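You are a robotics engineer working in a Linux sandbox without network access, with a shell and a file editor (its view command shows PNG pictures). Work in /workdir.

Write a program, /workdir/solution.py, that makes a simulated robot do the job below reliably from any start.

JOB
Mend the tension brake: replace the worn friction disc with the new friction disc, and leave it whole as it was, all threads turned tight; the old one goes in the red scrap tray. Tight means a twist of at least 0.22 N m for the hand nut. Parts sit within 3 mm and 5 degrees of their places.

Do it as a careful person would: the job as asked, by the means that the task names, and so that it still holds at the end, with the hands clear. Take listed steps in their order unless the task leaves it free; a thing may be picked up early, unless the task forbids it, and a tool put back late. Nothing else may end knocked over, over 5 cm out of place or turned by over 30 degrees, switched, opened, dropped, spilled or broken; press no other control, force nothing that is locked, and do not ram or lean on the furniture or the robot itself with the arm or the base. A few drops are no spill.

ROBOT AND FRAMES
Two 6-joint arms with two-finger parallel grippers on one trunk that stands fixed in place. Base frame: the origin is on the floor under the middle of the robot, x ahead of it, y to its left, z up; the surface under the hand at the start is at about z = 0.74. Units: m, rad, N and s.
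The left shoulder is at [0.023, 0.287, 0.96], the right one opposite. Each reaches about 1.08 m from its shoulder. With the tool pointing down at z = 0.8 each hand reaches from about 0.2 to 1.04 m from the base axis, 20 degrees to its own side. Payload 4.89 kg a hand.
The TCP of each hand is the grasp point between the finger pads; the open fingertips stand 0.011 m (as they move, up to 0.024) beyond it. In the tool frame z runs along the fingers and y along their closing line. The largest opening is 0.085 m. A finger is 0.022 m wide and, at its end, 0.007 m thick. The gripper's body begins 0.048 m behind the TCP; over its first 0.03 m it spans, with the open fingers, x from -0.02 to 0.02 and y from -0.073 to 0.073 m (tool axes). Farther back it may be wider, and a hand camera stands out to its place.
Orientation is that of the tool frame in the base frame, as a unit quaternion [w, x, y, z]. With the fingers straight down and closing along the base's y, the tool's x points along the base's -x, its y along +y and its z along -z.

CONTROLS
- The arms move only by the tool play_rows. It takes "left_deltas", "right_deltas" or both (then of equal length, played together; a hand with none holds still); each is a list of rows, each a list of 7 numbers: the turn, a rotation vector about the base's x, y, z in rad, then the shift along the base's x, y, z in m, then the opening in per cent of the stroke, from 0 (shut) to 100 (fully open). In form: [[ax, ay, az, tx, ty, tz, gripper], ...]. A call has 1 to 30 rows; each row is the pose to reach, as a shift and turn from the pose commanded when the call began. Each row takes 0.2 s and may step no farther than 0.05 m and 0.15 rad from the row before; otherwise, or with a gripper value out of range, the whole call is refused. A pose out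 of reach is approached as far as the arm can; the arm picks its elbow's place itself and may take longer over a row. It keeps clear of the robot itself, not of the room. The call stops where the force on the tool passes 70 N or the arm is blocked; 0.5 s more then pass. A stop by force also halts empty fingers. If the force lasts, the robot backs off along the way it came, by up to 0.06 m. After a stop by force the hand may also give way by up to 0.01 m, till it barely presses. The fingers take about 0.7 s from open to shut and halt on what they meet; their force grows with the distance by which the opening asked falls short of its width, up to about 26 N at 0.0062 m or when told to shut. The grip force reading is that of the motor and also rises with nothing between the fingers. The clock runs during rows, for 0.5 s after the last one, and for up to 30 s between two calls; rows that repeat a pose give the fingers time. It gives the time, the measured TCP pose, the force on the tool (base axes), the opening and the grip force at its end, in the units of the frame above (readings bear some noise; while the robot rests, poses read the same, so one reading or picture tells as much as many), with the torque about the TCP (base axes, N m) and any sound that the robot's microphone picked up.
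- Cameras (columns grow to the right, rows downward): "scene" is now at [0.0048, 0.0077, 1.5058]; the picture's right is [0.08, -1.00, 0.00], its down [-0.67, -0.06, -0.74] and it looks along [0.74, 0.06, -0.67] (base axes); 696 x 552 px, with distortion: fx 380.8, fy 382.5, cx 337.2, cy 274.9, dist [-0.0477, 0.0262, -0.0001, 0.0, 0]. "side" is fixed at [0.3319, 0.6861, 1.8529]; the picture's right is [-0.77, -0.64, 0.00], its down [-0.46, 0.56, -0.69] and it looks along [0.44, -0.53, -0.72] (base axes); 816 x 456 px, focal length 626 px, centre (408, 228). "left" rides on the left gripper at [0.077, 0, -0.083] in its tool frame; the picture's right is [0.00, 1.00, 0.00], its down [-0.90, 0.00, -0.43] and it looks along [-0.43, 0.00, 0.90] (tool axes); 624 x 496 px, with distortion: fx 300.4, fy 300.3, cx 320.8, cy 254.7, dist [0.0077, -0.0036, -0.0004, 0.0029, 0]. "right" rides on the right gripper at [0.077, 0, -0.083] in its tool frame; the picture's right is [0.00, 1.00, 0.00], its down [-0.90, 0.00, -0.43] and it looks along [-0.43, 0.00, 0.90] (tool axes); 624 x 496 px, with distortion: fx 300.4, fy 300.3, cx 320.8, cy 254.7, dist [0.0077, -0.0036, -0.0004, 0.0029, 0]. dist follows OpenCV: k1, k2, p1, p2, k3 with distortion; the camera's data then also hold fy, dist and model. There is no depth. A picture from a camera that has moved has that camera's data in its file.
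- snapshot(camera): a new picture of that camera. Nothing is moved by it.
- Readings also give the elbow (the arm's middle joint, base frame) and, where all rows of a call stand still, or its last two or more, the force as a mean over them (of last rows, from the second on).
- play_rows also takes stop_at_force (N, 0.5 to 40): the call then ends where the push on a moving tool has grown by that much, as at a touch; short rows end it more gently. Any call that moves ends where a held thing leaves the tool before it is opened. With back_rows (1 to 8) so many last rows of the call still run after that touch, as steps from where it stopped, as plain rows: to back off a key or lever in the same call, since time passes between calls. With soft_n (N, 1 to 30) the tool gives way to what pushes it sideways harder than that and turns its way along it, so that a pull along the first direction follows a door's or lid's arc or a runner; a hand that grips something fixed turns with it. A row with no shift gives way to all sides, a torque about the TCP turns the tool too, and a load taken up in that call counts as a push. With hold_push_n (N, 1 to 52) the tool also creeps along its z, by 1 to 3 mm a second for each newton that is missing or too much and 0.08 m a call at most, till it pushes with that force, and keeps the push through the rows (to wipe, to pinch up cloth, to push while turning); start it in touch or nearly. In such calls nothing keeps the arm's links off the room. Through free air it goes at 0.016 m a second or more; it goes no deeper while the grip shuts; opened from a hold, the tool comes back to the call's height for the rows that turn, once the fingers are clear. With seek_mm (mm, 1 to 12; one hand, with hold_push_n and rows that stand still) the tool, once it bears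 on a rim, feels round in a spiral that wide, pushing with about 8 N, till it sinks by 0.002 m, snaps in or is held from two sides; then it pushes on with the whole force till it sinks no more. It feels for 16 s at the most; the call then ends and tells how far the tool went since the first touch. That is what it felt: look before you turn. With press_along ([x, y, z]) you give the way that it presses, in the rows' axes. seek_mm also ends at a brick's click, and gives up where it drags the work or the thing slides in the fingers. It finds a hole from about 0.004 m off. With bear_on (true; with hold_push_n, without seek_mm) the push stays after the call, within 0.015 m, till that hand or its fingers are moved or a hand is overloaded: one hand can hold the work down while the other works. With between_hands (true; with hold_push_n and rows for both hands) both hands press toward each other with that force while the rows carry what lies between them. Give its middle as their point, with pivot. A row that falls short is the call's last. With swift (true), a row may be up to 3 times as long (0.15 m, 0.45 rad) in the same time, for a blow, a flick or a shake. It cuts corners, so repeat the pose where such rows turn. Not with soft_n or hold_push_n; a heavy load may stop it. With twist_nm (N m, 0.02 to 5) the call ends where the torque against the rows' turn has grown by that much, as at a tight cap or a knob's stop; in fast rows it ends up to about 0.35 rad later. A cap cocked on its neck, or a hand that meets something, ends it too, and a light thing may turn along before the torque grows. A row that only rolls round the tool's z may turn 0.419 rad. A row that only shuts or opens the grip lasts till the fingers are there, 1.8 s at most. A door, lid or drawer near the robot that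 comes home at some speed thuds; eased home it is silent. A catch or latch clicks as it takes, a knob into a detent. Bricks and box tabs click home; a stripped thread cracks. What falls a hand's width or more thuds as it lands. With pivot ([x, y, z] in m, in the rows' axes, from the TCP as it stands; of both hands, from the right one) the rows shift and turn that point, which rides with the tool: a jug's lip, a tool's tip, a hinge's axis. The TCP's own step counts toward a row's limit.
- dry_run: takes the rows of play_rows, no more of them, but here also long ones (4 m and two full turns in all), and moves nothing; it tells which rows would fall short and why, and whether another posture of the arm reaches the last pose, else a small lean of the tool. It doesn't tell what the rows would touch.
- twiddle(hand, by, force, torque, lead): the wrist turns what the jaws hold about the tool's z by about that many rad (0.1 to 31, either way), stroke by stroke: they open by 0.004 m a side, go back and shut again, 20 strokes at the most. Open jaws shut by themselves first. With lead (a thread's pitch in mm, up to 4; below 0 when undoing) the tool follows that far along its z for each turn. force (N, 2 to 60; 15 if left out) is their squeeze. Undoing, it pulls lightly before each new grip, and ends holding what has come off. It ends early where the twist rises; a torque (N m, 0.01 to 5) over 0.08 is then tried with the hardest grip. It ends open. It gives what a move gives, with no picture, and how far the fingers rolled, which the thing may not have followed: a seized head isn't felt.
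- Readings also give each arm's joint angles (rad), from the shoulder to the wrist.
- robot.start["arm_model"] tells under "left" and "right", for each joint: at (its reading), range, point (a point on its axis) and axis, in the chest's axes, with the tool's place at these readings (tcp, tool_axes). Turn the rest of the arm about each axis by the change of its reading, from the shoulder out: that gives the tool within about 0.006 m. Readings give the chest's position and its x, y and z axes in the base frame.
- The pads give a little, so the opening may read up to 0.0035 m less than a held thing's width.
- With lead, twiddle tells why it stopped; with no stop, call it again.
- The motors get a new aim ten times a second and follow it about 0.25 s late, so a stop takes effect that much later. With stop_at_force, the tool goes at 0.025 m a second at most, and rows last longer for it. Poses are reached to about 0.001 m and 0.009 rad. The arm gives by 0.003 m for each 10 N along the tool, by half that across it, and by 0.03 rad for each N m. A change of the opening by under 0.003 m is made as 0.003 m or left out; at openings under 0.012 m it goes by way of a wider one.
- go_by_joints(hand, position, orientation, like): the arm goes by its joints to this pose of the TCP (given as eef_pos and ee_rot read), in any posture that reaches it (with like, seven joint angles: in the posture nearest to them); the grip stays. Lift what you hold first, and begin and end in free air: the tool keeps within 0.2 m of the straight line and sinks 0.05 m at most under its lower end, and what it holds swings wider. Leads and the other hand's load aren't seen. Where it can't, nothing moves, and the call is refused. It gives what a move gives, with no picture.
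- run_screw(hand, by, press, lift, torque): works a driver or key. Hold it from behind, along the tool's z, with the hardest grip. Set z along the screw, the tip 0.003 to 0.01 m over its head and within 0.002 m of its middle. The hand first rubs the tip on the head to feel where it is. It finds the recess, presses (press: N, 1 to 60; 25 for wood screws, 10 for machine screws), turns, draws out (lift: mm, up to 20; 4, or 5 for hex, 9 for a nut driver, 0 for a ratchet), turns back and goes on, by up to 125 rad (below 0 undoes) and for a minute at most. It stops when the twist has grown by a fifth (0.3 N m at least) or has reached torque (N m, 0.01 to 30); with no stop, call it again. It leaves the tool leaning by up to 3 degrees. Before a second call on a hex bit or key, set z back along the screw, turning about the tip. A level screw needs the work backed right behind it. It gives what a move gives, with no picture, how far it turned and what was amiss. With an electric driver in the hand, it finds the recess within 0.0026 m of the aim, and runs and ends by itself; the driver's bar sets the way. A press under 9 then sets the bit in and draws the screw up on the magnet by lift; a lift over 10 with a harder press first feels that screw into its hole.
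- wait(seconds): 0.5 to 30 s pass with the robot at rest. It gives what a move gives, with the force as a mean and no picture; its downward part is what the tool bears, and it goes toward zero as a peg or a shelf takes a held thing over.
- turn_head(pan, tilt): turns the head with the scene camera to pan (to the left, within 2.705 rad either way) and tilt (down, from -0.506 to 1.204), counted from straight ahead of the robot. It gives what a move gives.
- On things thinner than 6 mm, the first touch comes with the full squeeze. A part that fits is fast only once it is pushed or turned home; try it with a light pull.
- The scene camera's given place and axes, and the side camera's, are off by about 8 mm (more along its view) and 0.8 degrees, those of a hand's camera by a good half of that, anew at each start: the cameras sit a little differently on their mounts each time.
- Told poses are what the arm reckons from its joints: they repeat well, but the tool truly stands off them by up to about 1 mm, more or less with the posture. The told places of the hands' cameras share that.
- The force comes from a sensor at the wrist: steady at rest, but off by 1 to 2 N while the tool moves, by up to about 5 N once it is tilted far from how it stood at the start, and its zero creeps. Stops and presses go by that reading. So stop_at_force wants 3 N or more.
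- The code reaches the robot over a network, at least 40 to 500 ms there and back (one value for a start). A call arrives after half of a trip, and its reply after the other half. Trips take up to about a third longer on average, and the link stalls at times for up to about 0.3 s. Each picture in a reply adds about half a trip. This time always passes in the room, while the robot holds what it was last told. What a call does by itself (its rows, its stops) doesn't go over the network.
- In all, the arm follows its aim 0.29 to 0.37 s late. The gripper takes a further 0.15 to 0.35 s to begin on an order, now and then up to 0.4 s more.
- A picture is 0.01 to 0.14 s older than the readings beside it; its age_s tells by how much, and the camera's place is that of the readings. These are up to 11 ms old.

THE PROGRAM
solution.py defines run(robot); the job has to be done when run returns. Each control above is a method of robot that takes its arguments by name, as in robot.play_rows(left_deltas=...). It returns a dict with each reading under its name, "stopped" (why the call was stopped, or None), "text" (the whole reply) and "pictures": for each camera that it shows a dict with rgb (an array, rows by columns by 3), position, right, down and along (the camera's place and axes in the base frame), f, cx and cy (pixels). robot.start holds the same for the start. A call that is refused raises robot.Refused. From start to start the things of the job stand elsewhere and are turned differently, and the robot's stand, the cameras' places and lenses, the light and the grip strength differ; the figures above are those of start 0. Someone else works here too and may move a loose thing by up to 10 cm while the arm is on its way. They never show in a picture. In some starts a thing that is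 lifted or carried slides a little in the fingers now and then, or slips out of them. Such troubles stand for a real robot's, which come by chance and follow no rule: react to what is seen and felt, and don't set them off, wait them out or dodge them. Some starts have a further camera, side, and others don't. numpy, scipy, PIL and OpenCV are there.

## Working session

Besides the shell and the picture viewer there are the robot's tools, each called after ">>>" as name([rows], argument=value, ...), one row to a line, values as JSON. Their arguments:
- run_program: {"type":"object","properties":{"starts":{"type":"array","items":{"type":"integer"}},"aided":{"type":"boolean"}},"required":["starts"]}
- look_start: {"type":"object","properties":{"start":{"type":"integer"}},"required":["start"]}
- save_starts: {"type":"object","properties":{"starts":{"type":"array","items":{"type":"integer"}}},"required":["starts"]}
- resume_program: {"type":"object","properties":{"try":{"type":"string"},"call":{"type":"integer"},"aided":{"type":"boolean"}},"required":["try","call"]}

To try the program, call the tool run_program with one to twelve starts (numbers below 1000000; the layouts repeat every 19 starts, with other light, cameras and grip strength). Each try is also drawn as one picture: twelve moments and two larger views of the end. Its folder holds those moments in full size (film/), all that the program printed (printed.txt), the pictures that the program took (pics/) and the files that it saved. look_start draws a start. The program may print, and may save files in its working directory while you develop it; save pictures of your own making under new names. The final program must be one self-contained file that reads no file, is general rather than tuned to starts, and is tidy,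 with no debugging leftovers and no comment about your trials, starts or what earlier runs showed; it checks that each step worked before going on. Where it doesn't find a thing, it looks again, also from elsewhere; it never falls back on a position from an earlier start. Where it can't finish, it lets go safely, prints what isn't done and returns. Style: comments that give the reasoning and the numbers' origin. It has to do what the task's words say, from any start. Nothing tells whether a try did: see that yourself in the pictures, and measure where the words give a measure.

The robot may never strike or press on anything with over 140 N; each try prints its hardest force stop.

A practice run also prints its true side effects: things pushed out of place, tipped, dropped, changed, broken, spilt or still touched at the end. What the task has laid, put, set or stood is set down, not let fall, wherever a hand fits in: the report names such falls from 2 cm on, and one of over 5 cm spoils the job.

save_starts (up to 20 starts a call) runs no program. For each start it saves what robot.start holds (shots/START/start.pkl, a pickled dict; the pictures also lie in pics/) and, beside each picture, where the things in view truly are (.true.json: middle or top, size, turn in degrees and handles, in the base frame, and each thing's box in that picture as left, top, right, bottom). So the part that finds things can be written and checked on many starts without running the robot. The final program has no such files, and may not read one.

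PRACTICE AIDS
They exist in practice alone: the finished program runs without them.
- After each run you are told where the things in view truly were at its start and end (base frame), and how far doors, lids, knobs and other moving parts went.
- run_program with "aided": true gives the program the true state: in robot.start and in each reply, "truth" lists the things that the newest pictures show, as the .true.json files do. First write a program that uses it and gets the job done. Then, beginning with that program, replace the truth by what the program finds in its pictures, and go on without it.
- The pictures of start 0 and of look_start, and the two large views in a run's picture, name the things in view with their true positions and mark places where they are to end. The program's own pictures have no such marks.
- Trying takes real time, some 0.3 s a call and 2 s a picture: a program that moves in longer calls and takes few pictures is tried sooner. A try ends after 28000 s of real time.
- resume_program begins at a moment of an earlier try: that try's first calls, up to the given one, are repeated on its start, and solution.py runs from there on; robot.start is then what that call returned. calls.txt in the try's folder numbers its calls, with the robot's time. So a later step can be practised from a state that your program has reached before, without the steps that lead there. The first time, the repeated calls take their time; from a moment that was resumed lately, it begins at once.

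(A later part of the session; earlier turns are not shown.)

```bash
        pose = max(options, key=lambda pose: min(hand.slack(pose), 0))
        outward = np.array([np.cos(outward), np.sin(outward), 0])
        hand.opening = OPEN
        self.travel(hand, pose + 1.1 * min(hand.slack(pose), 0) * outward)
        view = hand.look()
        if hand.mount is None:
            if fit([view], [], Pose(), np.zeros(6), True, (8, 6, 5, 4, 3, 2, 2), slide=50)[1] > 0.5:
                hand.mount = view.mount
        return view

    def viewpoints(self, around):
        """Places to survey the bench from, the nearest to around first."""
        x, y = (self.brake.p if self.brake else [0.8, 0.05, 0])[:2]
        places = [np.array([x + dx, y + dy, self.bench]) for dx in (0.04, -0.2) for dy in (0, 0.3, -0.3, 0.55, -0.55)]
        return [np.array([*around[:2], self.bench])] + sorted(places, key=lambda p: apart(p, around))

    # --------------------------------------------------- finding the brake

    def brake_shape(self):
        """The closed brake, by the outlines that stand out best."""
        shape = list(BASE)
        for part in self.stack[:5]:
            pieces = plate_outline((0, 8)) if part is self.plate else part.shape[:1]
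            shape += placed(pieces, Pose(part.seat * UP))
        return shape

    def spot_brake(self, view):
        """The board behind the brake shows it in print too; that fails the fit in depth."""
        shape, best = self.brake_shape(), (0.0, None)
        for middle, area in sorted(view.blobs('blue'), key=lambda blob: -blob[1])[:4]:
            point = view.ground(middle, self.bench)
            if point is None or area < 500:
                continue
            for red, _ in sorted(view.blobs('red'), key=lambda blob: np.linalg.norm(blob[0] - middle))[:1]:
                for yaw in np.radians(np.arange(0, 360, 6)):
                    score, pose = view.match(BASE, 'blue', upright(point, yaw), middle, 20)
                    if score > 0.35:
                        pose, support = fit([view], shape, pose, [.01, .01, 0, 0, 0, .06], reaches=(5, 3, 2))
                        best = max(best, (support, pose), key=lambda entry: entry[0])
        return best[1] if best[0] > 0.45 else None

    def find_brake(self):
        first = self.hands[0]
        for point in self.viewpoints(np.array([0.8, 0.05])):
            guess = self.spot_brake(self.look_at(point, 0.42))
            if not guess:
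                continue
            self.brake = guess
            for part in self.stack:
                part.pose = self.seat(part)
            hand = max(self.hands, key=lambda h: min(h.slack(Pose(guess(0.19 * UP), tool_axes())), -0.02))
            # A far, a near and a slanted view tell the camera's aim and the bench's height.
            views = [self.look_at(guess(0.04 * UP) - [0.07, 0, 0], 0.38, hand),
                     self.look_at(guess(0.10 * UP), 0.24, hand, lean=np.radians(35)),
                     self.look_at(guess(0.11 * UP), 0.19, hand)]
            for view in views:
                view.mount = views[-1].mount
            pose, support = fit(views, self.brake_shape(), guess, [.01, .01, .005, 0, 0, .05], True,
                                (5, 4, 3, 2, 1.5, 1.5), slide=14)
            if support > 0.55:
                self.brake = hand.brake = pose
                self.main, self.bench, self.overview, hand.mount = hand, pose.p[2], views[0], views[0].mount
                for part in self.stack:
                    part.pose = self.seat(part)
                return
        raise GiveUp('the brake was not found')

    def seat(self, part, hand=None):
        return (hand and hand.brake or self.brake) @ Pose(part.seat * UP)

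    def on_spindle(self, part):
        return apart(part.pose.p, self.brake.p) < 0.008

    # ------------------------------------------------ finding loose things

    def floor(self, point):
        """The height of what lies under a point."""
        x, y, _ = self.brake.inverse()(point)
        if -0.075 < x < 0.095 and abs(y) < 0.05:
            return self.bench + BASE_TOP
        return self.bench + TRAY_FLOOR * self.in_tray(point)

    def in_tray(self, point):
        return bool(self.tray.pose) and (abs(self.tray.pose.inverse()(point))[:2] < [0.069, 0.054]).all()

    def rests(self, thing, point):
        """The ways in which a thing may lie at about this point."""
        point = np.array([*point[:2], self.bench if thing is self.tray else self.floor(point)])
        yaws = [0.0] if thing.round else np.radians(np.arange(0, 360, 12))
        poses = [upright(point, yaw) for yaw in yaws]
        if thing is self.new:
            poses.append(upright([*point[:2], self.bench + PEG_SEAT]))
        if thing is not self.tray:
            if not thing.reversible:
                poses += [pose @ Pose(thing.height * UP, turn([np.pi, 0, 0])) for pose in poses]
            if thing.height > thing.radius / 2 and thing.round:
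                side = Pose([-thing.height / 2, 0, thing.radius], turn([0, np.pi / 2, 0]))
                poses += [upright(point, yaw) @ side for yaw in np.radians(np.arange(0, 360, 20))]
        return poses

    def recognise(self, view, thing):
        """The thing's pose if the view shows it, to a few mm."""
        others = [t for t in self.things if t.pose and t is not thing]
        found = []
        for middle, area in view.blobs(thing.colour):
            point = view.ground(middle, self.bench + thing.height / 2)
            if point is None or apart(point, view.tool.p) > 0.45 or self.brake.inverse()(point)[1] > 0.3:
                continue
            size = area * (np.linalg.norm(point - view.told.p) / view.focal[0]) ** 2 / (np.pi * thing.radius ** 2)
            if 0.25 < size < 6 and not any(t.colour == thing.colour and apart(t.pose.p, point) < 0.012 for t in others):
                found += [view.match(thing.shape, thing.colour, pose, middle, 8) for pose in self.rests(thing, point)]
        if thing is not self.tray:
            for z in np.arange(thing.seat, SPINDLE_TOP + 0.002, 0.004):
                for yaw in [0.0] if thing.round else np.radians(np.arange(0, 360, 12)):
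                    found.append(view.match(thing.shape, thing.colour, self.brake @ upright(z * UP, yaw), reach=2))
        # Of two readings that fit alike, the upright one is the likelier.
        score, pose = max(found, key=lambda entry: entry[0] - 0.04 * (entry[1].tilt > 0.1), default=(0, None))
        return pose if score > 0.5 else None

    def refine(self, view, thing, pose):
        """A pose to half a mm, if the thing is within some mm of it."""
        score, pose = view.match(thing.shape, thing.colour, pose, reach=6)
        turning = 0.0 if thing.round and pose.tilt < 0.1 else 0.15
        pose, _ = fit([view], thing.shape, pose, [.004, .004, 0, 0, 0, turning], reaches=(4, 3, 2, 1.5))
        return pose if view.match(thing.shape, thing.colour, pose, reach=2)[0] > 0.55 else None

    def locate(self, thing, around):
        """Look closely where the thing was; failing that, search the bench."""
        guess, surveys = thing.pose, iter(self.viewpoints(thing.pose.p if thing.pose else around))
        thing.pose = None
        for _ in range(30):
            if guess:
                thing.pose = guess
                view = self.look_at(guess(thing.height / 2 * UP), 0.3 if thing is self.tray else 0.19)
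                thing.pose = None
                pose = self.recognise(view, thing)
                if pose and apart(pose.p, guess.p) < 0.03:
                    thing.pose = self.refine(view, thing, pose)
                    if thing.pose:
                        return
                    pose = None
                guess = pose
            else:
                point = next(surveys, None)
                if point is None:
                    break
                guess = self.recognise(self.look_at(point, 0.36), thing)
        raise GiveUp(f'the {thing.name} was not found')

    # ------------------------------------------------------ taking a part

    def heading(self):
        """The approach square to the pin, which then passes beside the knuckles."""
        return wrap(2 * (self.brake.yaw + np.pi / 2)) / 2

    def choose_grip(self, part, pose, hands, wish=0.0):
        """A hand, and its pose for a part at pose that is in reach and clear of the neighbours."""
        options = []
        floor = self.floor(pose.p) - pose.p[2] + 0.002
        for hand in hands:
            for heading in np.radians(np.arange(-90, 91, 10)):
                tool = pose @ part.grip(heading - pose.yaw, floor)
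                room = clearance(tool(hand_points(part.width + SPARE)), self.posts(without=part))
                merit = (30 * min(room - 0.012, 0) + 60 * min(hand.slack(tool + 0.03 * UP), 0)
                         - 0.1 * abs(wrap(heading - wish)) - 0.3 * (hand is not hands[0]))
                options.append((merit, hand, tool))
        return max(options, key=lambda option: option[0])[1:]

    def take_from_spindle(self, part, hand):
        self.use(hand)
        brake = hand.brake or self.brake
        pose = upright([*brake.p[:2], part.pose.p[2]], part.pose.yaw)
        tool = pose @ part.grip(self.heading() - pose.yaw)
        # From above the spindle's tip, or aslant from in front of it.
        back = -0.05 * tool.R[:, 2] if part.lean else (self.bench + 0.195 - tool.p[2]) * UP
        hand.opening = part.width + SPARE
        self.travel(hand, tool + back)
        hand.settle(tool + back)
        if not hand.brake:
            # The other arm's reckoning is off by up to 1 mm as well.
            view = hand.look()
            hand.brake = fit([view], BASE, brake, [.001, .001, 0, 0, 0, 0], True, (5, 4, 3, 2), slide=8)[0]
            tool = tool + (hand.brake.p - brake.p)
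            pose = pose + (hand.brake.p - brake.p)
        if hand.feel(tool, 10, step=0.01):
            raise Mishap(f'the hand met something on its way to the {part.name}')
        hand.grasp(part, tool.inverse() @ pose)

    def lift_off(self, hand):
        """Draw the held part up over the spindle's tip."""
        rise = self.bench + SPINDLE_TOP + 0.012 - (hand.aim @ hand.hold).p[2]
        if rise > 0 and hand.feel(hand.aim + rise * UP, 20):
            raise Mishap(f'the {hand.part.name} does not come off')

    def take_from_bench(self, part, hands):
        pose = part.pose
        if part.reversible and pose.tilt > np.pi / 2 + 0.3:
            pose = pose @ Pose(part.height * UP, turn([np.pi, 0, 0]))
        if pose.tilt > 0.5:
            raise GiveUp(f'the {part.name} has fallen over')
        wish = 0.0 if part.round else np.clip(wrap(pose.yaw - self.brake.yaw) + self.heading(), -1.57, 1.57)
        hand, tool = self.choose_grip(part, pose, hands, wish)
        self.use(hand)
        hand.opening = part.width + SPARE
        over = tool + (part.height + 0.012) * UP
        self.travel(hand, over)
        hand.settle(over)
        if hand.feel(tool, 6):
            raise Mishap(f'the hand met something on its way to the {part.name}')
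        # It may have been moved since the last picture.
        view = hand.look()
        seen, support = fit([view], part.shape, pose, [.002, .002, 0, 0, 0, 0 if part.round else .03], slide=8)
        if apart(seen.p, pose.p) > 0.003 or support < 0.25:
            raise Mishap(f'the {part.name} is no longer where it was')
        hand.grasp(part, tool.inverse() @ (pose if part.lean else seen))
        if hand.feel(hand.aim + 0.02 * UP, 15):
            raise Mishap(f'the {part.name} does not come up')

    # ----------------------------------------------------- putting it down

    def free_spot(self, part, hand):
        """The nearest bare place before the brake that both this and the main hand reach.
        The space behind parts that are taken aslant is kept free for the camera."""
        posts = self.posts(without=part)
        if self.new.pose and not self.on_spindle(self.new):
            posts += [(self.new.pose.p[0] - d, self.new.pose.p[1], 0.03, self.bench + 1) for d in (0.06, 0.13)]
        best = (-np.inf, None)
        for dx in np.arange(-0.27, -0.11, 0.015):
            for dy in np.arange(-0.3, 0.36, 0.015):
                pose = upright([*(self.brake.p[:2] + [dx, dy]), self.bench], self.brake.yaw)
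                tool = pose @ part.grip(self.heading() - pose.yaw, 0.002)
                room = min(clearance(np.concatenate([pose(p.points[::4]) for p in part.shape]), posts) - 0.055,
                           clearance(tool(hand_points(part.width + SPARE)), posts) - 0.02)
                # Someone may move it by 10 cm, and it should still be in reach then.
                slack = min(hand.slack(tool), self.main.slack(tool) - 0.1)
                ring = self.overview.project(pose.p + np.pad(grid(0.05, 0.025), ((0, 0), (0, 1))))
                bare = sample(self.overview.mask('bench'), ring[None]).mean()
                merit = 10 * min(room, 0) + 3 * min(slack, 0) + min(bare - 0.9, 0) - np.hypot(dx, dy)
                best = max(best, (merit, pose), key=lambda entry: entry[0])
        return best[1]

    def set_down(self, hand, pose):
        """Lower the held part to pose until it or the fingers touch, and let go."""
        part = hand.part
        tool = hand.carrying(pose)
        lowest = tool(hand.body())[:, 2].min()
        tool = tool + max(pose.p[2] - lowest, 0) * UP
        self.travel(hand, tool + 0.012 * UP)
        touched = hand.feel(tool + -0.005 * UP, 4, step=0.002)
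        if touched and hand.aim.p[2] > tool.p[2] + 0.009:
            raise Mishap(f'something is in the way of the {part.name}')
        hand.open(part.width + SPARE)
        part.pose = pose
        hand.move(hand.aim + (part.height + 0.02) * UP)

    def level(self, hand, point, heading):
        """The upright pose at point that the held part gets with the tool on this heading."""
        closing = hand.hold.R.T @ [0, 1, 0]
        return upright(point, heading + np.pi / 2 - np.arctan2(closing[1], closing[0]))

    def park(self, hand):
        spot = self.free_spot(hand.part, hand)
        if hand.part.round:
            spot = self.level(hand, spot.p, self.heading())
        self.set_down(hand, spot)

    def scrap(self, hand):
        point = self.tray.pose(TRAY_FLOOR * UP)
        poses = [self.level(hand, point, heading) for heading in np.radians([0, 15, -15, 30, -30])]
        self.set_down(hand, max(poses, key=lambda pose: min(hand.slack(hand.carrying(pose) + 0.05 * UP), 0)))

    # ------------------------------------------------------- the spindle

    def thread_on(self, hand):
        """Bring the held part's bore over the spindle, and slide it down to its seat."""
        part, brake = hand.part, hand.brake

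        def at(z, yaw=0.0):
            point = brake(z * UP)
            return hand.carrying(self.level(hand, point, self.heading()) if part.round
                                 else upright(point, brake.yaw + yaw))

        self.travel(hand, at(SPINDLE_TOP + 0.015))
        hand.settle(at(SPINDLE_TOP + 0.015))
        self.check_hold(hand)
        hand.settle(at(SPINDLE_TOP + 0.006))
        if part is self.nut:
            return self.screw_on(hand)
        # The bores have 1 mm of play and a 1 mm chamfer, which leads in under 10 N.
        if hand.feel(at(SPINDLE_TOP - 0.009), 10, step=0.002):
            hand.play([hand.aim] * 5, hold_push_n=8, seek_mm=5, press_along=[0, 0, -1])
            if (hand.pose @ hand.hold).p[2] > brake.p[2] + SPINDLE_TOP - 0.007:
                raise Mishap(f'the {part.name} did not find the spindle')
        seat = brake.p[2] + part.seat
        hand.feel(hand.aim + (seat - 0.005 - (hand.aim @ hand.hold).p[2]) * UP, 8)
        high = (hand.pose @ hand.hold).p[2] - seat
        if high > 0.004:
            raise Mishap(f'the {part.name} stops {1000 * high:.0f} mm over its seat')
        hand.open(part.width + SPARE)
        part.pose = self.seat(part)
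        self.back_off(hand)

    def check_hold(self, hand):
        """See whether the part has slid in the fingers."""
        hand.look()

    def back_off(self, hand):
        """Out along the fingers, which is the free way from the spindle."""
        hand.feel(hand.aim + -0.05 * hand.aim.R[:, 2], 25, step=0.01)

    # ------------------------------------------------------------ the nut

    def regrip(self, hand, wrist, z):
        """Let go of the nut, turn the wrist to this angle, and grip again at height z."""
        hold = hand.hold
        hand.open(self.nut.width + 0.012)
        hand.roll(wrist - hand.wrist)
        hand.aim = Pose([*hand.aim.p[:2], hand.pose.p[2]], hand.aim.R)
        hand.settle(Pose([*hand.brake.p[:2], z], hand.aim.R))
        hand.grasp(self.nut, hold)

    def unscrew(self, hand):
        """Turn under a pull of 3 N: the hand then follows the thread, and rises
        with the nut as soon as that is free."""
        home, z, turned = hand.wrist, hand.aim.p[2], 0.0
        for _ in range(12):
            before = hand.pose.p[2]
            angle, stuck = hand.roll(STROKE - hand.wrist, rest=4, hold_push_n=3, press_along=[0, 0, 1], twist_nm=1.2)
            if hand.pose.p[2] - before > angle / (2 * np.pi) * PITCH + 0.004:
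                self.thread = max(self.thread, turned)
                self.lift_off(hand)
                hand.roll(home - hand.wrist)
                return
            if stuck:
                break
            turned += angle
            self.regrip(hand, -STROKE, z + min(turned / (2 * np.pi) * PITCH, 0.01))
        raise Mishap('the hand nut does not come off')

    def screw_on(self, hand):
        """Run the nut down under a push of 4 N, quickly as far as the thread is known to
        go, then slowly: the twist rises by 2.5 N m a rad at the end, and stops come late."""
        hand.play([hand.aim] * 5, hold_push_n=5)
        home, z, turned = hand.wrist, hand.pose.p[2], 0.0
        while turned < 45:
            if hand.wrist < 0.1 - STROKE:
                self.regrip(hand, STROKE, z - turned / (2 * np.pi) * PITCH)
            room, quick = hand.wrist + STROKE, self.thread - 1.0 - turned
            angle, step = (min(room, quick), 0.4) if quick > 0.3 else (min(room, 1.5), 0.05)
            angle, stopped = hand.roll(-angle, step, hold_push_n=4, twist_nm=0.15)
            turned += angle
            if stopped or hand.read('wrist_torque')[2] > 0.2:
                break
        if not self.thread - 3 < turned < 45:
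            raise Mishap(f'the hand nut has not taken the thread ({turned:.0f} rad)')
        if hand.wrist < 0.5 - STROKE:
            self.regrip(hand, 0.0, hand.pose.p[2])
        twist = 0.0
        for _ in range(20):
            hand.roll(-0.025, rest=2)
            twist = max(twist, hand.read('wrist_torque')[2])
            if twist > TWIST:
                break
        hand.open(self.nut.width + SPARE)
        self.nut.pose = self.seat(self.nut)
        self.back_off(hand)
        hand.roll(home - hand.wrist)
        if twist < TIGHT + 0.04:
            raise Mishap(f'the hand nut took only {twist:.2f} N m')
        print(f'hand nut tightened to {twist:.2f} N m')

    # ---------------------------------------------------------- the steps

    def recover(self, part):
        """After a mishap: hands empty and clear. Gives the place to search from."""
        hand = self.active
        hand.wait(1.5)
        place = hand.pose.p
        if hand.part and abs(hand.gap - part.width) < 0.005:
            # Still held: down till it rests on something, so that it does not fall.
            hand.feel(Pose([*hand.aim.p[:2], self.bench], hand.aim.R), 5)
            part.pose = hand.pose @ hand.hold
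        hand.open(max(part.width, hand.gap) + SPARE)
        self.back_off(hand)
        if abs(hand.wrist) > 2 and hand.aim.R[2, 2] < -0.99:
            hand.roll(-hand.wrist)
        return place

    def bring(self, part, goal):
        """Take a part from wherever it is to goal: 'bench', 'tray' or 'spindle'."""
        sure, place = self.on_spindle(part) and goal != 'spindle', part.pose.p
        for _ in range(TRIES):
            try:
                if goal == 'tray':
                    self.locate(self.tray, self.brake.p)
                if not sure:
                    self.locate(part, place)
                sure = False
                hand = self.nearest_hand(self.tray.pose.p) if goal == 'tray' else self.main
                if self.on_spindle(part):
                    self.take_from_spindle(part, hand)
                    self.unscrew(hand) if part is self.nut else self.lift_off(hand)
                else:
                    self.take_from_bench(part, sorted(self.hands, key=lambda other: other is not hand))
                if self.active is not hand:
                    self.park(self.active)
                    continue
                {'bench': self.park, 'tray': self.scrap, 'spindle': self.thread_on}[goal](hand)
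                return
            except Mishap as mishap:
                print(f'{mishap}; trying again')
                place = self.recover(part)
        raise GiveUp(f'the {part.name} could not be brought to the {goal}')

    def find_supplies(self):
        for thing, side in ((self.tray, -1), (self.new, 1)):
            thing.pose = self.recognise(self.overview, thing)
            if not thing.pose:
                self.locate(thing, self.brake.p + [0, 0.25 * side, 0])
        self.peg.pose = upright([*self.new.pose.p[:2], self.bench])

    def steps(self):
        yield 'find the brake', self.find_brake
        yield 'find the tray and the new disc', self.find_supplies
        for part in self.stack[:5]:
            yield f'take the {part.name} off', lambda part=part: self.bring(part, 'bench')
        yield 'put the worn disc in the scrap tray', lambda: self.bring(self.worn, 'tray')
        for part in [self.new, *self.stack[4::-1]]:
            yield f'fit the {part.name}', lambda part=part: self.bring(part, 'spindle')

    def withdraw(self):
        for hand in self.hands:
            if hand.part:
                self.recover(hand.part)
            self.travel(hand, hand.rest)


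def run(robot):
    job = Job(robot)
    todo = list(job.steps())
    try:
        while todo:
            todo[0][1]()
            todo.pop(0)
        print('done: the new disc is in, the brake is closed, the worn disc is in the tray')
    except (GiveUp, Mishap, robot.Refused) as reason:
        print(f'stopped: {reason}\nnot done: ' + '; '.join(name for name, _ in todo))
    try:
        job.withdraw()
    except (Mishap, robot.Refused) as reason:
        print(f'the hands could not go all the way back: {reason}')
E
cat > src/z_dev.py <<'E'


# ---- DEV WRAPPER (not part of the final program)
import pickle, sys, time, traceback
_run = run
class _Spy:
    def __init__(s, robot):
        s._r = robot; s.start = robot.start; s.Refused = robot.Refused; s.f = open('trace.txt', 'w'); s.log = []; s.n = 0
    def __getattr__(s, name):
        def call(**k):
            r = getattr(s._r, name)(**k); s.n += 1
            fr = sys._getframe(1); names = []; job = None
            while fr:
                if fr.f_code.co_name not in ('play', '<genexpr>', '<lambda>', 'run', '<module>') and 'solution' in fr.f_code.co_filename: names.append(fr.f_code.co_name)
                if isinstance(fr.f_locals.get('self'), Job):
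                    job = fr.f_locals['self']
                    if fr.f_code.co_name == 'bring': names[-1] = fr.f_locals['part'].name.split()[-1][:6] + '>' + fr.f_locals['goal'][:3]
                fr = fr.f_back
            side = k.get('camera') or ('right' if 'right_deltas' in k else 'left' if 'left_deltas' in k else job.active.side)
            h = job.hands[side == 'right']; T = {t['name']: t for t in r.get('truth') or []}
            p = np.array(r[side + '_eef_pos']); R = Rotation.from_quat(np.roll(r[side + '_ee_rot'], -1)).as_matrix(); msg = ''
            if h.part:
                t = next((t for n, t in T.items() if n.replace(' friction', '') == h.part.name), None)
                if t:
                    c = np.array(t['centre']); a = np.radians(t['yaw'])
                    if not h.part.round: c = c - .024 * np.array([np.cos(a), np.sin(a), 0])
                    msg = f"held_err {((c - Pose(p, R)(h.hold(h.part.height / 2 * UP))) * 1e3).round(1)} tilt {t['tilt']} yaw {t['yaw']}"
            extra = [l[:150] for l in r['text'].split('\n') if l.startswith(('heard', 'stopped', 'went', 'row ')) or 'short' in l or 'since the first' in l]
            print(s.n, r['time_s'], side[0], '/'.join(names[::-1]), (p * 1e3).round(1), 'f', r[side + '_contact_force'], 'tz', r[side + '_wrist_torque'][2], 'gap', r[side + '_finger_gap'], msg, extra or '', file=s.f, flush=True)
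            if name == 'snapshot':
                c = dict(r['pictures'][side]); c['rgb'] = cv2.imencode('.png', c['rgb'])[1]
                s.log.append(dict(n=s.n, tag='/'.join(names[::-1]), cam=side, pic=c, truth=T, p=p, R=R, gap=r[side + '_finger_gap'], t=r['time_s'], mount=h.mount,
                                  brake=job.brake and (job.brake.p, job.brake.R), held=h.part and (h.part.name, h.hold.p, h.hold.R), things={t.name: (t.pose.p, t.pose.R) for t in job.things if t.pose}))
            return r
        return call
def run(robot):
    spy = _Spy(robot)
    try: _run(spy)
    finally: pickle.dump(spy.log, open('log.pkl', 'wb'))
E
cat > build.sh <<'E'
#!/bin/bash
# build.sh [dev]
cd /workdir; cat src/a_model.py src/b_view.py src/c_hand.py src/d_job.py > clean.py; cp clean.py solution.py
[ "$1" = dev ] && cat src/z_dev.py >> solution.py
python -m py_compile solution.py && wc -l solution.py
E
chmod +x build.sh; ./build.sh dev
cat > dev/t1.py <<'E'
import sys,time,pickle; sys.path.insert(0,'/workdir')
from clean import *; from dev.data import *
np.set_printoptions(precision=1,suppress=True,linewidth=170)
class FR: start=pickle.load(open('shots/0/start.pkl','rb'))
cal=pickle.load(open('dev/cal.pkl','rb'))
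for s in STARTS[:int(sys.argv[1])]:
    L=loadlog(f'runs/009_start{s}'); J=Job(FR); e=L[1]; c=np.array(e['truth']['hand nut']['centre'])
    v=View(e['pic'],Pose(e['p'],e['R']),e['gap'],np.zeros(6)); t0=time.process_time()
    su=fit([v],[],Pose(),np.zeros(6),True,(8,6,5,4,3,2,2),slide=50)[1]; t1=time.process_time()
    g=J.spot_brake(v); print(s,'pads',round(su,2),(v.mount-cal[s][1])*1e3,'brake',g and ((g.p-c)[:2]*1e3,round(np.degrees(g.yaw),1)),round(t1-t0,1),round(time.process_time()-t1,1),end=' ')
    J.brake=cal[s][0]; J.bench=J.brake.p[2]
    for th,n in((J.tray,'scrap tray'),(J.new,'new friction disc')):
        p=J.recognise(v,th); print(p and (p.p-e['truth'][n]['centre'])*1e3,end=' ')
    print()
    for e in L:
        k=e['tag'].split()[0]
        if k in('parked','done','before','lifted') and e['cam']=='left' and e['R'][2,2]<-.9 and k!='lifted':
            n=e['tag'][len(k)+1:]; th=[p for p in J.stack if p.name==n][0]; t=e['truth'][n]; c=np.array(t['centre']); a=np.radians(t['yaw'])
            if not th.round: c-=.024*np.array([np.cos(a),np.sin(a),0])
            v=View(e['pic'],Pose(e['p'],e['R']),e['gap'],cal[s][1]); t0=time.process_time(); p=J.recognise(v,th); q=p and J.refine(v,th,p)
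            err=q and (q(th.height/2*UP)-c)*1e3
            if q is None or abs(err).max()>1.6 or q.tilt>.1: print('    ',e['tag'],p and round(v.match(th.shape,th.colour,p,reach=2)[0],2),err,q and round(q.tilt,1),round(time.process_time()-t0,1))
E
python dev/t1.py 4
```

```text
1190 solution.py
0 pads 0.88 [-0.1 -0.2  0.1 -0.1  0.6  1.3] brake (array([-0. , -0.5]), np.float64(-89.8)) 0.1 1.2 Traceback (most recent call last):
  File "/workdir/dev/t1.py", line 13, in <module>
    p=J.recognise(v,th); print(p and (p.p-e['truth'][n]['centre'])*1e3,end=' ')
  File "/workdir/clean.py", line 807, in recognise
    if point is None or apart(point, view.tool.p) > 0.45 or self.brake.inverse()(point)[1] > 0.3:
                                                            ^^^^^^^^^^^^^^^^^^
AttributeError: 'Pose' object has no attribute 'inverse'
```

```bash
cd /workdir && ls && cat build.sh && wc -l src/*.py && cat src/a_model.py
```

```text
__pycache__
build.sh
clean.py
dev
pics
runs
shots
solution.py
src
start0
summ.py
v
#!/bin/bash
# build.sh [dev]
cd /workdir; cat src/a_model.py src/b_view.py src/c_hand.py src/d_job.py > clean.py; cp clean.py solution.py
[ "$1" = dev ] && cat src/z_dev.py >> solution.py
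python -m py_compile solution.py && wc -l solution.py
  225 src/a_model.py
  240 src/b_view.py
  144 src/c_hand.py
  542 src/d_job.py
   39 src/z_dev.py
 1190 total
"""Replace the worn friction disc of the tension brake.

The brake is a stack on an upright spindle: disc, drum, pressure plate (its eye
on a pin), spring, thrust collar, hand nut. The parts come off from the top and
are set on the bench, the worn disc goes in the scrap tray, the new one on the
spindle, and the stack is built up again and tightened.

Things are found in the hand cameras, first by colour, then by fitting their
outlines. Every part is looked at right before it is gripped, and one that was
moved or has slipped out of the fingers is searched for and taken again.
Units are m, rad and N, except in the drawings of the shapes, which are in mm.
"""
import cv2
import numpy as np
from scipy.optimize import least_squares
from scipy.spatial.transform import Rotation

UP = np.array([0.0, 0.0, 1.0])
BENCH_Z = 0.74  # from the job sheet; measured again together with the brake


class Mishap(Exception):
    """A step did not work out; it may be tried again."""


class GiveUp(Exception):
    """The job cannot go on."""


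# --------------------------------------------------------------------- poses

def turn(vector):
    return Rotation.from_rotvec(np.array(vector, float)).as_matrix()


def rotvec(matrix):
    return Rotation.from_matrix(matrix).as_rotvec()


def wrap(angle):
    return (angle + np.pi) % (2 * np.pi) - np.pi


def apart(a, b):
    """Distance of two points as seen from above."""
    return float(np.hypot(a[0] - b[0], a[1] - b[1]))


class Pose:
    def __init__(self, p=(0, 0, 0), R=None):
        self.p = np.array(p, float)
        self.R = np.eye(3) if R is None else np.array(R, float)

    def __call__(self, points):
        return np.asarray(points) @ self.R.T + self.p

    def __matmul__(self, other):
        return Pose(self(other.p), self.R @ other.R)

    def __add__(self, shift):
        return Pose(self.p + shift, self.R)

    def inverse(self):
        return Pose(-self.R.T @ self.p, self.R.T)

    def nudged(self, change, axes=np.eye(3)):
        """Shifted by change[:3] and turned by change[3:], both given in axes."""
        return Pose(self.p + axes @ change[:3], turn(axes @ change[3:]) @ self.R)

    def toward(self, other, share):
        return Pose(self.p + share * (other.p - self.p),
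                    turn(share * rotvec(other.R @ self.R.T)) @ self.R)

    @property
    def yaw(self):
        return float(np.arctan2(self.R[1, 0], self.R[0, 0]))

    @property
    def tilt(self):
        return float(np.arccos(np.clip(self.R[2, 2], -1, 1)))


def upright(p, yaw=0.0):
    return Pose(p, turn(yaw * UP))


def tool_axes(heading=0.0, lean=0.0):
    """Fingers down, then leaning toward heading; the camera is on the near side."""
    return turn(heading * UP) @ turn([0, -lean, 0]) @ np.diag([-1.0, 1.0, -1.0])


# -------------------------------------------------------------------- shapes
# A shape is a list of convex pieces. The sizes are those of the outlines in
# calibrated close-ups, so chamfers make them a little under the nominal ones.

# The mix of red, green and blue that falls when one steps out over an outline.
TINTS = {'blue': (-.5, -.5, 1), 'red': (1, -1, 0), 'yellow': (.5, .5, -1),
         'orange': (1, -.3, -.7), 'grey': (1, -2, 1), 'dark': (-.33, -.33, -.33),
         None: (0, 0, 0)}


class Piece:
    def __init__(self, points, tint=None):
        self.points, self.tint = np.asarray(points, float), tint


def drum_of(diameter, heights, tint=None, x=0.0):
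    a = np.linspace(0, 2 * np.pi, 48, endpoint=False)
    ring = np.c_[x + diameter / 2 * np.cos(a), diameter / 2 * np.sin(a), 0 * a]
    return Piece(np.concatenate([ring + z * UP for z in heights]) / 1000, tint)


def block(xs, ys, zs, tint=None):
    return Piece(np.array([(x, y, z) for x in xs for y in ys for z in zs]) / 1000, tint)


def placed(shape, pose):
    return [Piece(pose(piece.points), piece.tint) for piece in shape]


def plate_outline(heights, tint=None):
    return [block((22, 55), (-6, 6), heights, tint), drum_of(19.5, heights, tint, x=63),
            drum_of(49, heights, tint)]


def fingertip(gap):
    """How far the fingertips stand beyond the TCP: they swing on 57.5 mm links."""
    return np.sqrt(0.0575 ** 2 - (gap / 2 - 0.0055) ** 2) - 0.033


def pads(gap):
    """The dark faces and light flanks of the finger pads, in the tool frame."""
    tip, half, shape = 1000 * fingertip(gap), 500 * gap, []
    face = ((-11.4, -36.6), (10.3, -36.6), (10.3, -2.7), (7.5, 0.5), (-11.4, 0.5))
    for s in (-1, 1):
        shape.append(block([10.3], (s * (half + 1.5), s * (half + 6.6)), (tip - 36.6, tip - 2.7)))
        shape.append(Piece([(x / 1000, s * y / 1000, (tip + z) / 1000)
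                            for y in (half, half + 1.5) for x, z in face], 'dark'))
    return shape


def fingers(gap):
    """Fingers and knuckles, drawn generously, in the tool frame."""
    t, h = fingertip(gap), gap / 2
    finger = ((h, t), (h + .007, t), (h + .016, t - .022), (h + .016, t - .04), (h, t - .04))
    knuckle = ((h + .004, t - .04), (h + .02, t - .034), (.068, -.055), (.01, -.055))
    return [Piece([(x, s * y, z) for x in (-width, width) for y, z in side])
            for s in (-1, 1) for width, side in ((.011, finger), (.014, knuckle))]


def hand_points(gap):
    """Points on the fingers, the palm, the camera and the box opposite it."""
    body = [block((-20, 0, 20), (-73, -45, -15, 15, 45, 73), (-48, -78)),
            block((-58, -38, 38), (-38, 0, 38), (-83, -125, -170)),
            block((55, 80, 103), (-40, -13, 13, 40), (-85, -120))]
    return np.concatenate([piece.points for piece in fingers(gap) + body])


# The brake's frame: origin on the bench under the spindle, x toward the pin.
BASE = [block((-74.5, 94.2), (-49.3, 49.3), (2.7, 11.8), 'blue')]
BASE_TOP, SPINDLE_TOP, PIN_TOP, PIN_X = 0.012, 0.148, 0.095, 0.063
PEG_SEAT, TRAY_FLOOR, TRAY_RIM = 0.022, 0.005, 0.035
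# The palm is only 48 mm behind the TCP, so a part far down the spindle is taken
# aslant. At 40 degrees the hand clears the spindle and its camera the bench.
LEAN = np.radians(40)


class Thing:
    """Something loose; its frame lies at the middle of its underside."""

    def __init__(self, name, colour, radius, height, shape, round_=True):
        self.name, self.colour, self.radius, self.height = name, colour, radius, height
        self.shape, self.round = shape, round_
        self.pose = None  # where it was last seen or put; None while unknown or held

    def posts(self):
        """What the hands must keep clear of, as upright posts (x, y, radius, top)."""
        posts = []
        for piece in placed(self.shape, self.pose):
            middle = piece.points.mean(0)
            posts.append((*middle[:2], np.linalg.norm((piece.points - middle)[:, :2], axis=1).max(),
                          piece.points[:, 2].max()))
        return posts


class Part(Thing):
    """A part of the stack: seat is the height of its underside in the brake,
    width the diameter that is gripped, and grip_z the lowest height on it
    that the fingertips should reach."""

    def __init__(self, name, colour, radius, height, shape, seat, width, grip_z, lean=0.0,
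                 round_=True, reversible=False):
        super().__init__(name, colour, radius, height, shape, round_)
        self.seat, self.width, self.grip_z, self.lean = seat, width, grip_z, lean
        self.reversible = reversible

    def grip(self, heading, floor=-1.0):
        """The tool's pose in the part's frame. No finger goes under floor."""
        axes, tip = tool_axes(heading, self.lean), fingertip(self.width)
        if not self.lean:
            return Pose((self.grip_z + tip) * UP, axes)
        # Aslant, a corner of each pad points down; it is set under the part's widest line.
        return Pose(max(self.grip_z, floor) * UP - axes @ [0.0105, 0, tip - 0.001], axes)


def make_parts():
    """The parts from the top down, and the new disc."""
    nut = Part('hand nut', 'dark', .0207, .022, [drum_of(41.3, (7.5, 21)), drum_of(13, [22], 'dark')],
               seat=.138, width=.041, grip_z=.005)
    collar = Part('thrust collar', 'yellow', .017, .011, [drum_of(33.2, (0, 10.5), 'yellow')],
                  seat=.127, width=.034, grip_z=.002, reversible=True)
    spring = Part('brake spring', 'yellow', .011, .032, [drum_of(21.3, (1, 30.5), 'yellow')],
                  seat=.095, width=.022, grip_z=.008, reversible=True)
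    plate = Part('pressure plate', 'grey', .025, .016,
                 plate_outline((0, 8), 'grey') + plate_outline([7.9])
                 + [drum_of(29, [16]), drum_of(13.5, [16], 'dark'), drum_of(10, [8], 'dark', x=63)],
                 seat=.079, width=.030, grip_z=.0095, round_=False)
    drum = Part('brake drum', 'red', .042, .030,
                [drum_of(83.7, (0, 14.2), 'red'), drum_of(37.6, (14.2, 30))],
                seat=.049, width=.038, grip_z=.017, lean=LEAN)
    worn, new = (Part(name, colour, .028, .009, [drum_of(55.5, (0.4, 8.8), tint)],
                      seat=.040, width=.056, grip_z=-.007, lean=LEAN, reversible=True)
                 for name, colour, tint in (('worn disc', 'brown', None),
                                            ('new disc', 'orange', 'orange')))
    return [nut, collar, spring, plate, drum, worn], new
```

```bash
cd /workdir && cat src/b_view.py
```

```text
# -------------------------------------------------------------------- vision

class View:
    """A picture of a hand camera. mount is the camera's shift and turn from
    its told place, in its own axes."""

    def __init__(self, picture, tool, gap, mount):
        self.rgb = cv2.GaussianBlur(np.asarray(picture['rgb'], np.float32), (0, 0), 0.7)
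        self.told = camera_pose(picture)
        self.focal = np.array([picture['f'], picture.get('fy', picture['f'])], float)
        self.centre = np.array([picture['cx'], picture['cy']], float)
        self.dist = np.array(picture.get('dist', np.zeros(5)), float)
        self.size = np.array(self.rgb.shape[1::-1])
        self.tool, self.gap, self.mount = tool, gap, mount
        self.cover = placed(fingers(gap), tool)
        self.masks = None

    def camera(self, mount=None):
        return self.told @ Pose().nudged(self.mount if mount is None else mount)

    def project(self, points, mount=None):
        seen = self.camera(mount).inverse()(points)
        x, y = (np.clip(seen[..., i] / np.maximum(seen[..., 2], 0.005), -2, 2) for i in (0, 1))
        k1, k2, p1, p2, k3 = self.dist
        r = x * x + y * y
        gain = 1 + k1 * r + k2 * r * r + k3 * r ** 3
        return self.centre + self.focal * np.stack(
            [x * gain + 2 * p1 * x * y + p2 * (r + 2 * x * x),
             y * gain + p1 * (r + 2 * y * y) + 2 * p2 * x * y], -1)

    def ground(self, pixel, z):
        """The point at height z that a pixel shows; None above the horizon."""
        matrix = np.array([[self.focal[0], 0, self.centre[0]],
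                           [0, self.focal[1], self.centre[1]], [0, 0, 1]])
        xy = cv2.undistortPoints(np.array(pixel, float).reshape(1, 1, 2), matrix, self.dist)
        camera = self.camera()
        ray = camera.R @ [*xy.ravel(), 1]
        return camera.p + ray * (z - camera.p[2]) / ray[2] if ray[2] < -0.1 else None

    def hull(self, points):
        """Outline of a convex piece: its points, their pixels, the sides' normals and lengths."""
        pixels = self.project(points)
        order = cv2.convexHull(pixels.astype(np.float32), returnPoints=False).ravel()
        sides = np.roll(pixels[order], -1, 0) - pixels[order]
        lengths = np.linalg.norm(sides, axis=1) + 1e-9
        return points[order], pixels[order], sides[:, ::-1] * [1, -1] / lengths[:, None], lengths

    def shows(self, pixels, hulls, margin):
        """Which pixels are in the picture, and outside all these outlines."""
        free = ((pixels > 5) & (pixels < self.size - 6)).all(1)
        for _, corners, normals, _ in hulls:
            free &= ((pixels[:, None] - corners) * normals).sum(2).max(1) > margin
        return free

    def outline(self, shape, pose, hidden_by, rim_only=False):
        """Points every 3 px along the visible outlines of a shape, in its frame, with
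        their normals and tints, and the share of the outline that they make up.
        The cameras look from above, so higher pieces hide lower ones."""
        hulls = [self.hull(pose(piece.points)) for piece in shape]
        rank = [(round(pose(piece.points.mean(0))[2], 4), i) for i, piece in enumerate(shape)]
        covers = [self.hull(piece.points) for piece in hidden_by]
        samples, total = [], 1
        for i, (corners, _, normals, lengths) in enumerate(hulls):
            run = np.r_[0, np.cumsum(lengths)]
            along = np.arange(1.5, run[-1], 3.0)
            side = np.searchsorted(run, along, 'right') - 1
            share = ((along - run[side]) / lengths[side])[:, None]
            points = corners[side] * (1 - share) + np.roll(corners, -1, 0)[side] * share
            pixels = self.project(points)
            others = [h for j, h in enumerate(hulls) if rank[j] > rank[i] or rim_only and j != i]
            own = self.shows(pixels, others, -0.5 if rim_only else 1.5)
            total += own.sum() + (~self.shows(pixels, [], 0)).sum()
            own &= self.shows(pixels, covers, 4)
            samples.append((pose.inverse()(points[own]), normals[side][own],
                            np.tile(TINTS[shape[i].tint], (own.sum(), 1))))
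        points, normals, tints = (np.concatenate(column) for column in zip(*samples))
        return points, normals, tints, len(points) / total

    def contrast(self, pixels, normals, tints, span, smear):
        """Strength of the edge across each normal, at several pixels for each."""
        normals = normals[:, None]
        along = normals[..., ::-1] * [1, -1]
        step = sum(sample(self.rgb, pixels + k * along - span * normals)
                   - sample(self.rgb, pixels + k * along + span * normals) for k in smear) / len(smear)
        light = step.mean(2)
        # Without a tint any change counts, that of colour more: shadows lack it.
        plain = np.sqrt(light ** 2 + 3 * ((step - light[..., None]) ** 2).sum(2))
        return np.where(tints.any(1)[:, None], np.maximum((step * tints[:, None]).sum(2), 0), plain)

    def edges(self, pixels, normals, tints, reach):
        """The best edge within reach along each normal, and how much to trust it."""
        offsets = np.arange(-reach - 0.5, reach + 0.6, 0.5)
        e = self.contrast(pixels[:, None] + normals[:, None] * offsets[:, None], normals, tints,
                          1.0, (-1, 0, 1))
        before, here, after = e[:, :-2], e[:, 1:-1], e[:, 2:]
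        peak = (here >= before) & (here > after)
        merit = np.minimum(here, 40 + 0.1 * here) * peak * np.exp(-0.5 * (offsets[1:-1] / reach) ** 2)
        best = np.arange(len(pixels)), merit.argmax(1)
        a, b, c = before[best], here[best], after[best]
        offset = offsets[best[1] + 1] + 0.25 * (a - c) / np.minimum(a - 2 * b + c, -1e-6)
        # Grain makes steps of about 3 levels; from 12 on an edge is sure.
        return (pixels + normals * np.clip(offset, -reach, reach)[:, None],
                np.clip((b - 3) / 9, 0, 1) * peak[best])

    def slide(self, pixels, normals, tints, reach):
        """The shift in the picture that lays an outline best on its edges."""
        shifts, few = grid(reach, 2), slice(None, None, len(pixels) // 150 + 1)
        e = self.contrast(pixels[few, None] + shifts, normals[few], tints[few], 2.0, (0,))
        return shifts[(e / (e + 20)).mean(0).argmax()]

    def mask(self, colour):
        """Where the picture has this colour. Colours are log ratios to the bench,
        which takes out the light and the camera's cast. The bench itself stays
        within 0.02 in both ratios; the nearest colour, bare steel, is 0.1 off."""
        if self.masks is None:
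            logs = np.log(cv2.GaussianBlur(self.rgb, (0, 0), 0.8) + 4)
            middle = self.ground(self.centre - [0, 60], BENCH_Z)
            pixels = self.project(middle + np.pad(grid(0.14, 0.014), ((0, 0), (0, 1))))
            pixels = pixels[self.shows(pixels, [self.hull(p.points) for p in self.cover], 4)]
            logs -= np.median(sample(logs, pixels[None])[0], axis=0)
            light, red, blue = logs.mean(2), logs[..., 0] - logs[..., 1], logs[..., 2] - logs[..., 1]
            self.masks = {
                'bench': (abs(red) < .05) & (abs(blue) < .05) & (abs(light) < .6),
                'blue': (blue > .25) & (red < .02),
                'red': (red > .62) & (blue > -.35),
                'yellow': (blue < -.55) & (red < .6),
                'orange': (red > .4) & (red < .62) & (blue < -.31) & (blue > -.62),
                'wood': (red > .18) & (red < .62) & (blue < -.12) & (blue > -.62),
                'brown': (red > .17) & (red < .55) & (abs(blue + .06) < .2) & (light < -.15),
                'grey': (red + blue > .1) & (red < .22) & (abs(blue - .1) < .1) & (light > -.55),
                'dark': (light < -.55) & (abs(red - .05) < .2) & (abs(blue) < .25)}
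        return self.masks[colour].astype(np.float32)

    def blobs(self, colour):
        """Middles and areas of the patches of a colour, the fingers left out."""
        mask = self.mask(colour).astype(np.uint8)
        for piece in self.cover:
            corners = np.rint(self.hull(piece.points)[1]).astype(np.int32)
            cv2.fillConvexPoly(mask, corners, 0)
            cv2.polylines(mask, [corners], True, 0, 9)
        mask = cv2.morphologyEx(mask, cv2.MORPH_OPEN, np.ones((3, 3)))
        found = []
        for contour in cv2.findContours(mask, cv2.RETR_EXTERNAL, cv2.CHAIN_APPROX_NONE)[0]:
            if cv2.contourArea(contour) > 60:
                found.append((contour[:, 0].mean(0), cv2.contourArea(contour)))
        return found

    def match(self, shape, colour, pose, middle=None, reach=0, hidden_by=()):
        """How well a shape's rim parts its colour from the rest (1 at best), and its
        pose. The rim is first centred on the pixel middle, if given, then tried
        within reach px of there."""
        hidden_by = [*self.cover, *hidden_by]
        for last in ([True] if middle is None else [False, True]):
            points, normals, _, share = self.outline(shape, pose, hidden_by if last else [], True)
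            if len(points) < 12 or last and share < 0.45:
                return 0.0, pose
            pixels = self.project(pose(points))
            if not last:
                pose = self.shifted(pose, middle - pixels.mean(0))
        shifts, mask = grid(reach, 2), self.mask(colour)
        inside, outside = (sample(mask, (pixels + side * normals)[:, None] + shifts)
                           for side in (-2.5, 2.5))
        scores = (inside - outside).mean(0)
        return float(scores.max()), self.shifted(pose, shifts[scores.argmax()])

    def shifted(self, pose, pixels):
        """The pose moved on its level by so many pixels."""
        point = self.ground(self.project(pose.p) + pixels, pose.p[2])
        return pose if point is None else Pose(point, pose.R)


def camera_pose(picture):
    return Pose(picture['position'], np.array([picture[k] for k in ('right', 'down', 'along')]).T)


def sample(image, pixels):
    pixels = pixels.astype(np.float32)
    return cv2.remap(image, pixels[..., 0], pixels[..., 1], cv2.INTER_LINEAR,
                     borderMode=cv2.BORDER_REPLICATE)


def grid(reach, step):
    line = np.arange(-reach, reach + step / 2, step)
    return np.stack(np.meshgrid(line, line), -1).reshape(-1, 2)


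# The job sheet gives the hand cameras' error: about 5 mm and 0.5 degrees.
MOUNT_DOUBT = [0.005] * 3 + [0.008] * 3


def fit(views, shape, pose, doubt, calibrate=False, reaches=(3, 2, 1.5), slide=0,
        hidden_by=(), axes=np.eye(3)):
    """Lay a shape's outline on the edges in the views. doubt is how far the pose may be
    off in its six freedoms (0: not at all). With calibrate the camera's mount is fitted
    too, and the finger pads serve as a target: unlike the room they are free of the
    arm's own errors. Gives the pose and the share of the outline that lies on edges."""
    prior = np.r_[doubt, MOUNT_DOUBT if calibrate else np.zeros(6)]
    free, first_mount = prior > 0, views[0].mount

    def state(x):
        change = np.zeros(12)
        change[free] = x * prior[free]
        return pose.nudged(change[:6], axes), first_mount + change[6:]

    def misses(x):
        now, mount = state(x)
        return [((view.project((fixed or now)(points), mount) - edges) * normals).sum(1)
                for view, fixed, points, normals, edges, _ in seen]

    def residuals(x):
        # Cauchy weights, as many an edge point belongs to something else.
        r = np.concatenate([m * s[-1] for m, s in zip(misses(x), seen)]) / (0.3 * reach)
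        return np.r_[np.sign(r) * np.sqrt(np.log1p(r * r)), x]

    x = np.zeros(free.sum())
    for round_, reach in enumerate(reaches):
        now, mount = state(x)
        seen = []
        for view in views:
            view.mount = mount
            targets = [(shape, None, [*view.cover, *hidden_by])] if shape else []
            targets += [(pads(view.gap), view.tool, [])] if calibrate else []
            for pieces, fixed, covers in targets:
                points, normals, tints, _ = view.outline(pieces, fixed or now, covers)
                if len(points) >= 10:
                    pixels = view.project((fixed or now)(points))
                    if slide and round_ == 0:
                        pixels = pixels + view.slide(pixels, normals, tints, slide)
                    seen.append((view, fixed, points, normals,
                                 *view.edges(pixels, normals, tints, reach)))
        if not seen:
            return pose, 0.0
        x = least_squares(residuals, x, max_nfev=25).x
    now, mount = state(x)
    for view in views:
        view.mount = mount
    hits = [s[-1] * (abs(m) < 1) for m, s in zip(misses(x), seen) if not (shape and s[1])]
    return now, float(np.concatenate(hits).mean()) if hits else 0.0
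```

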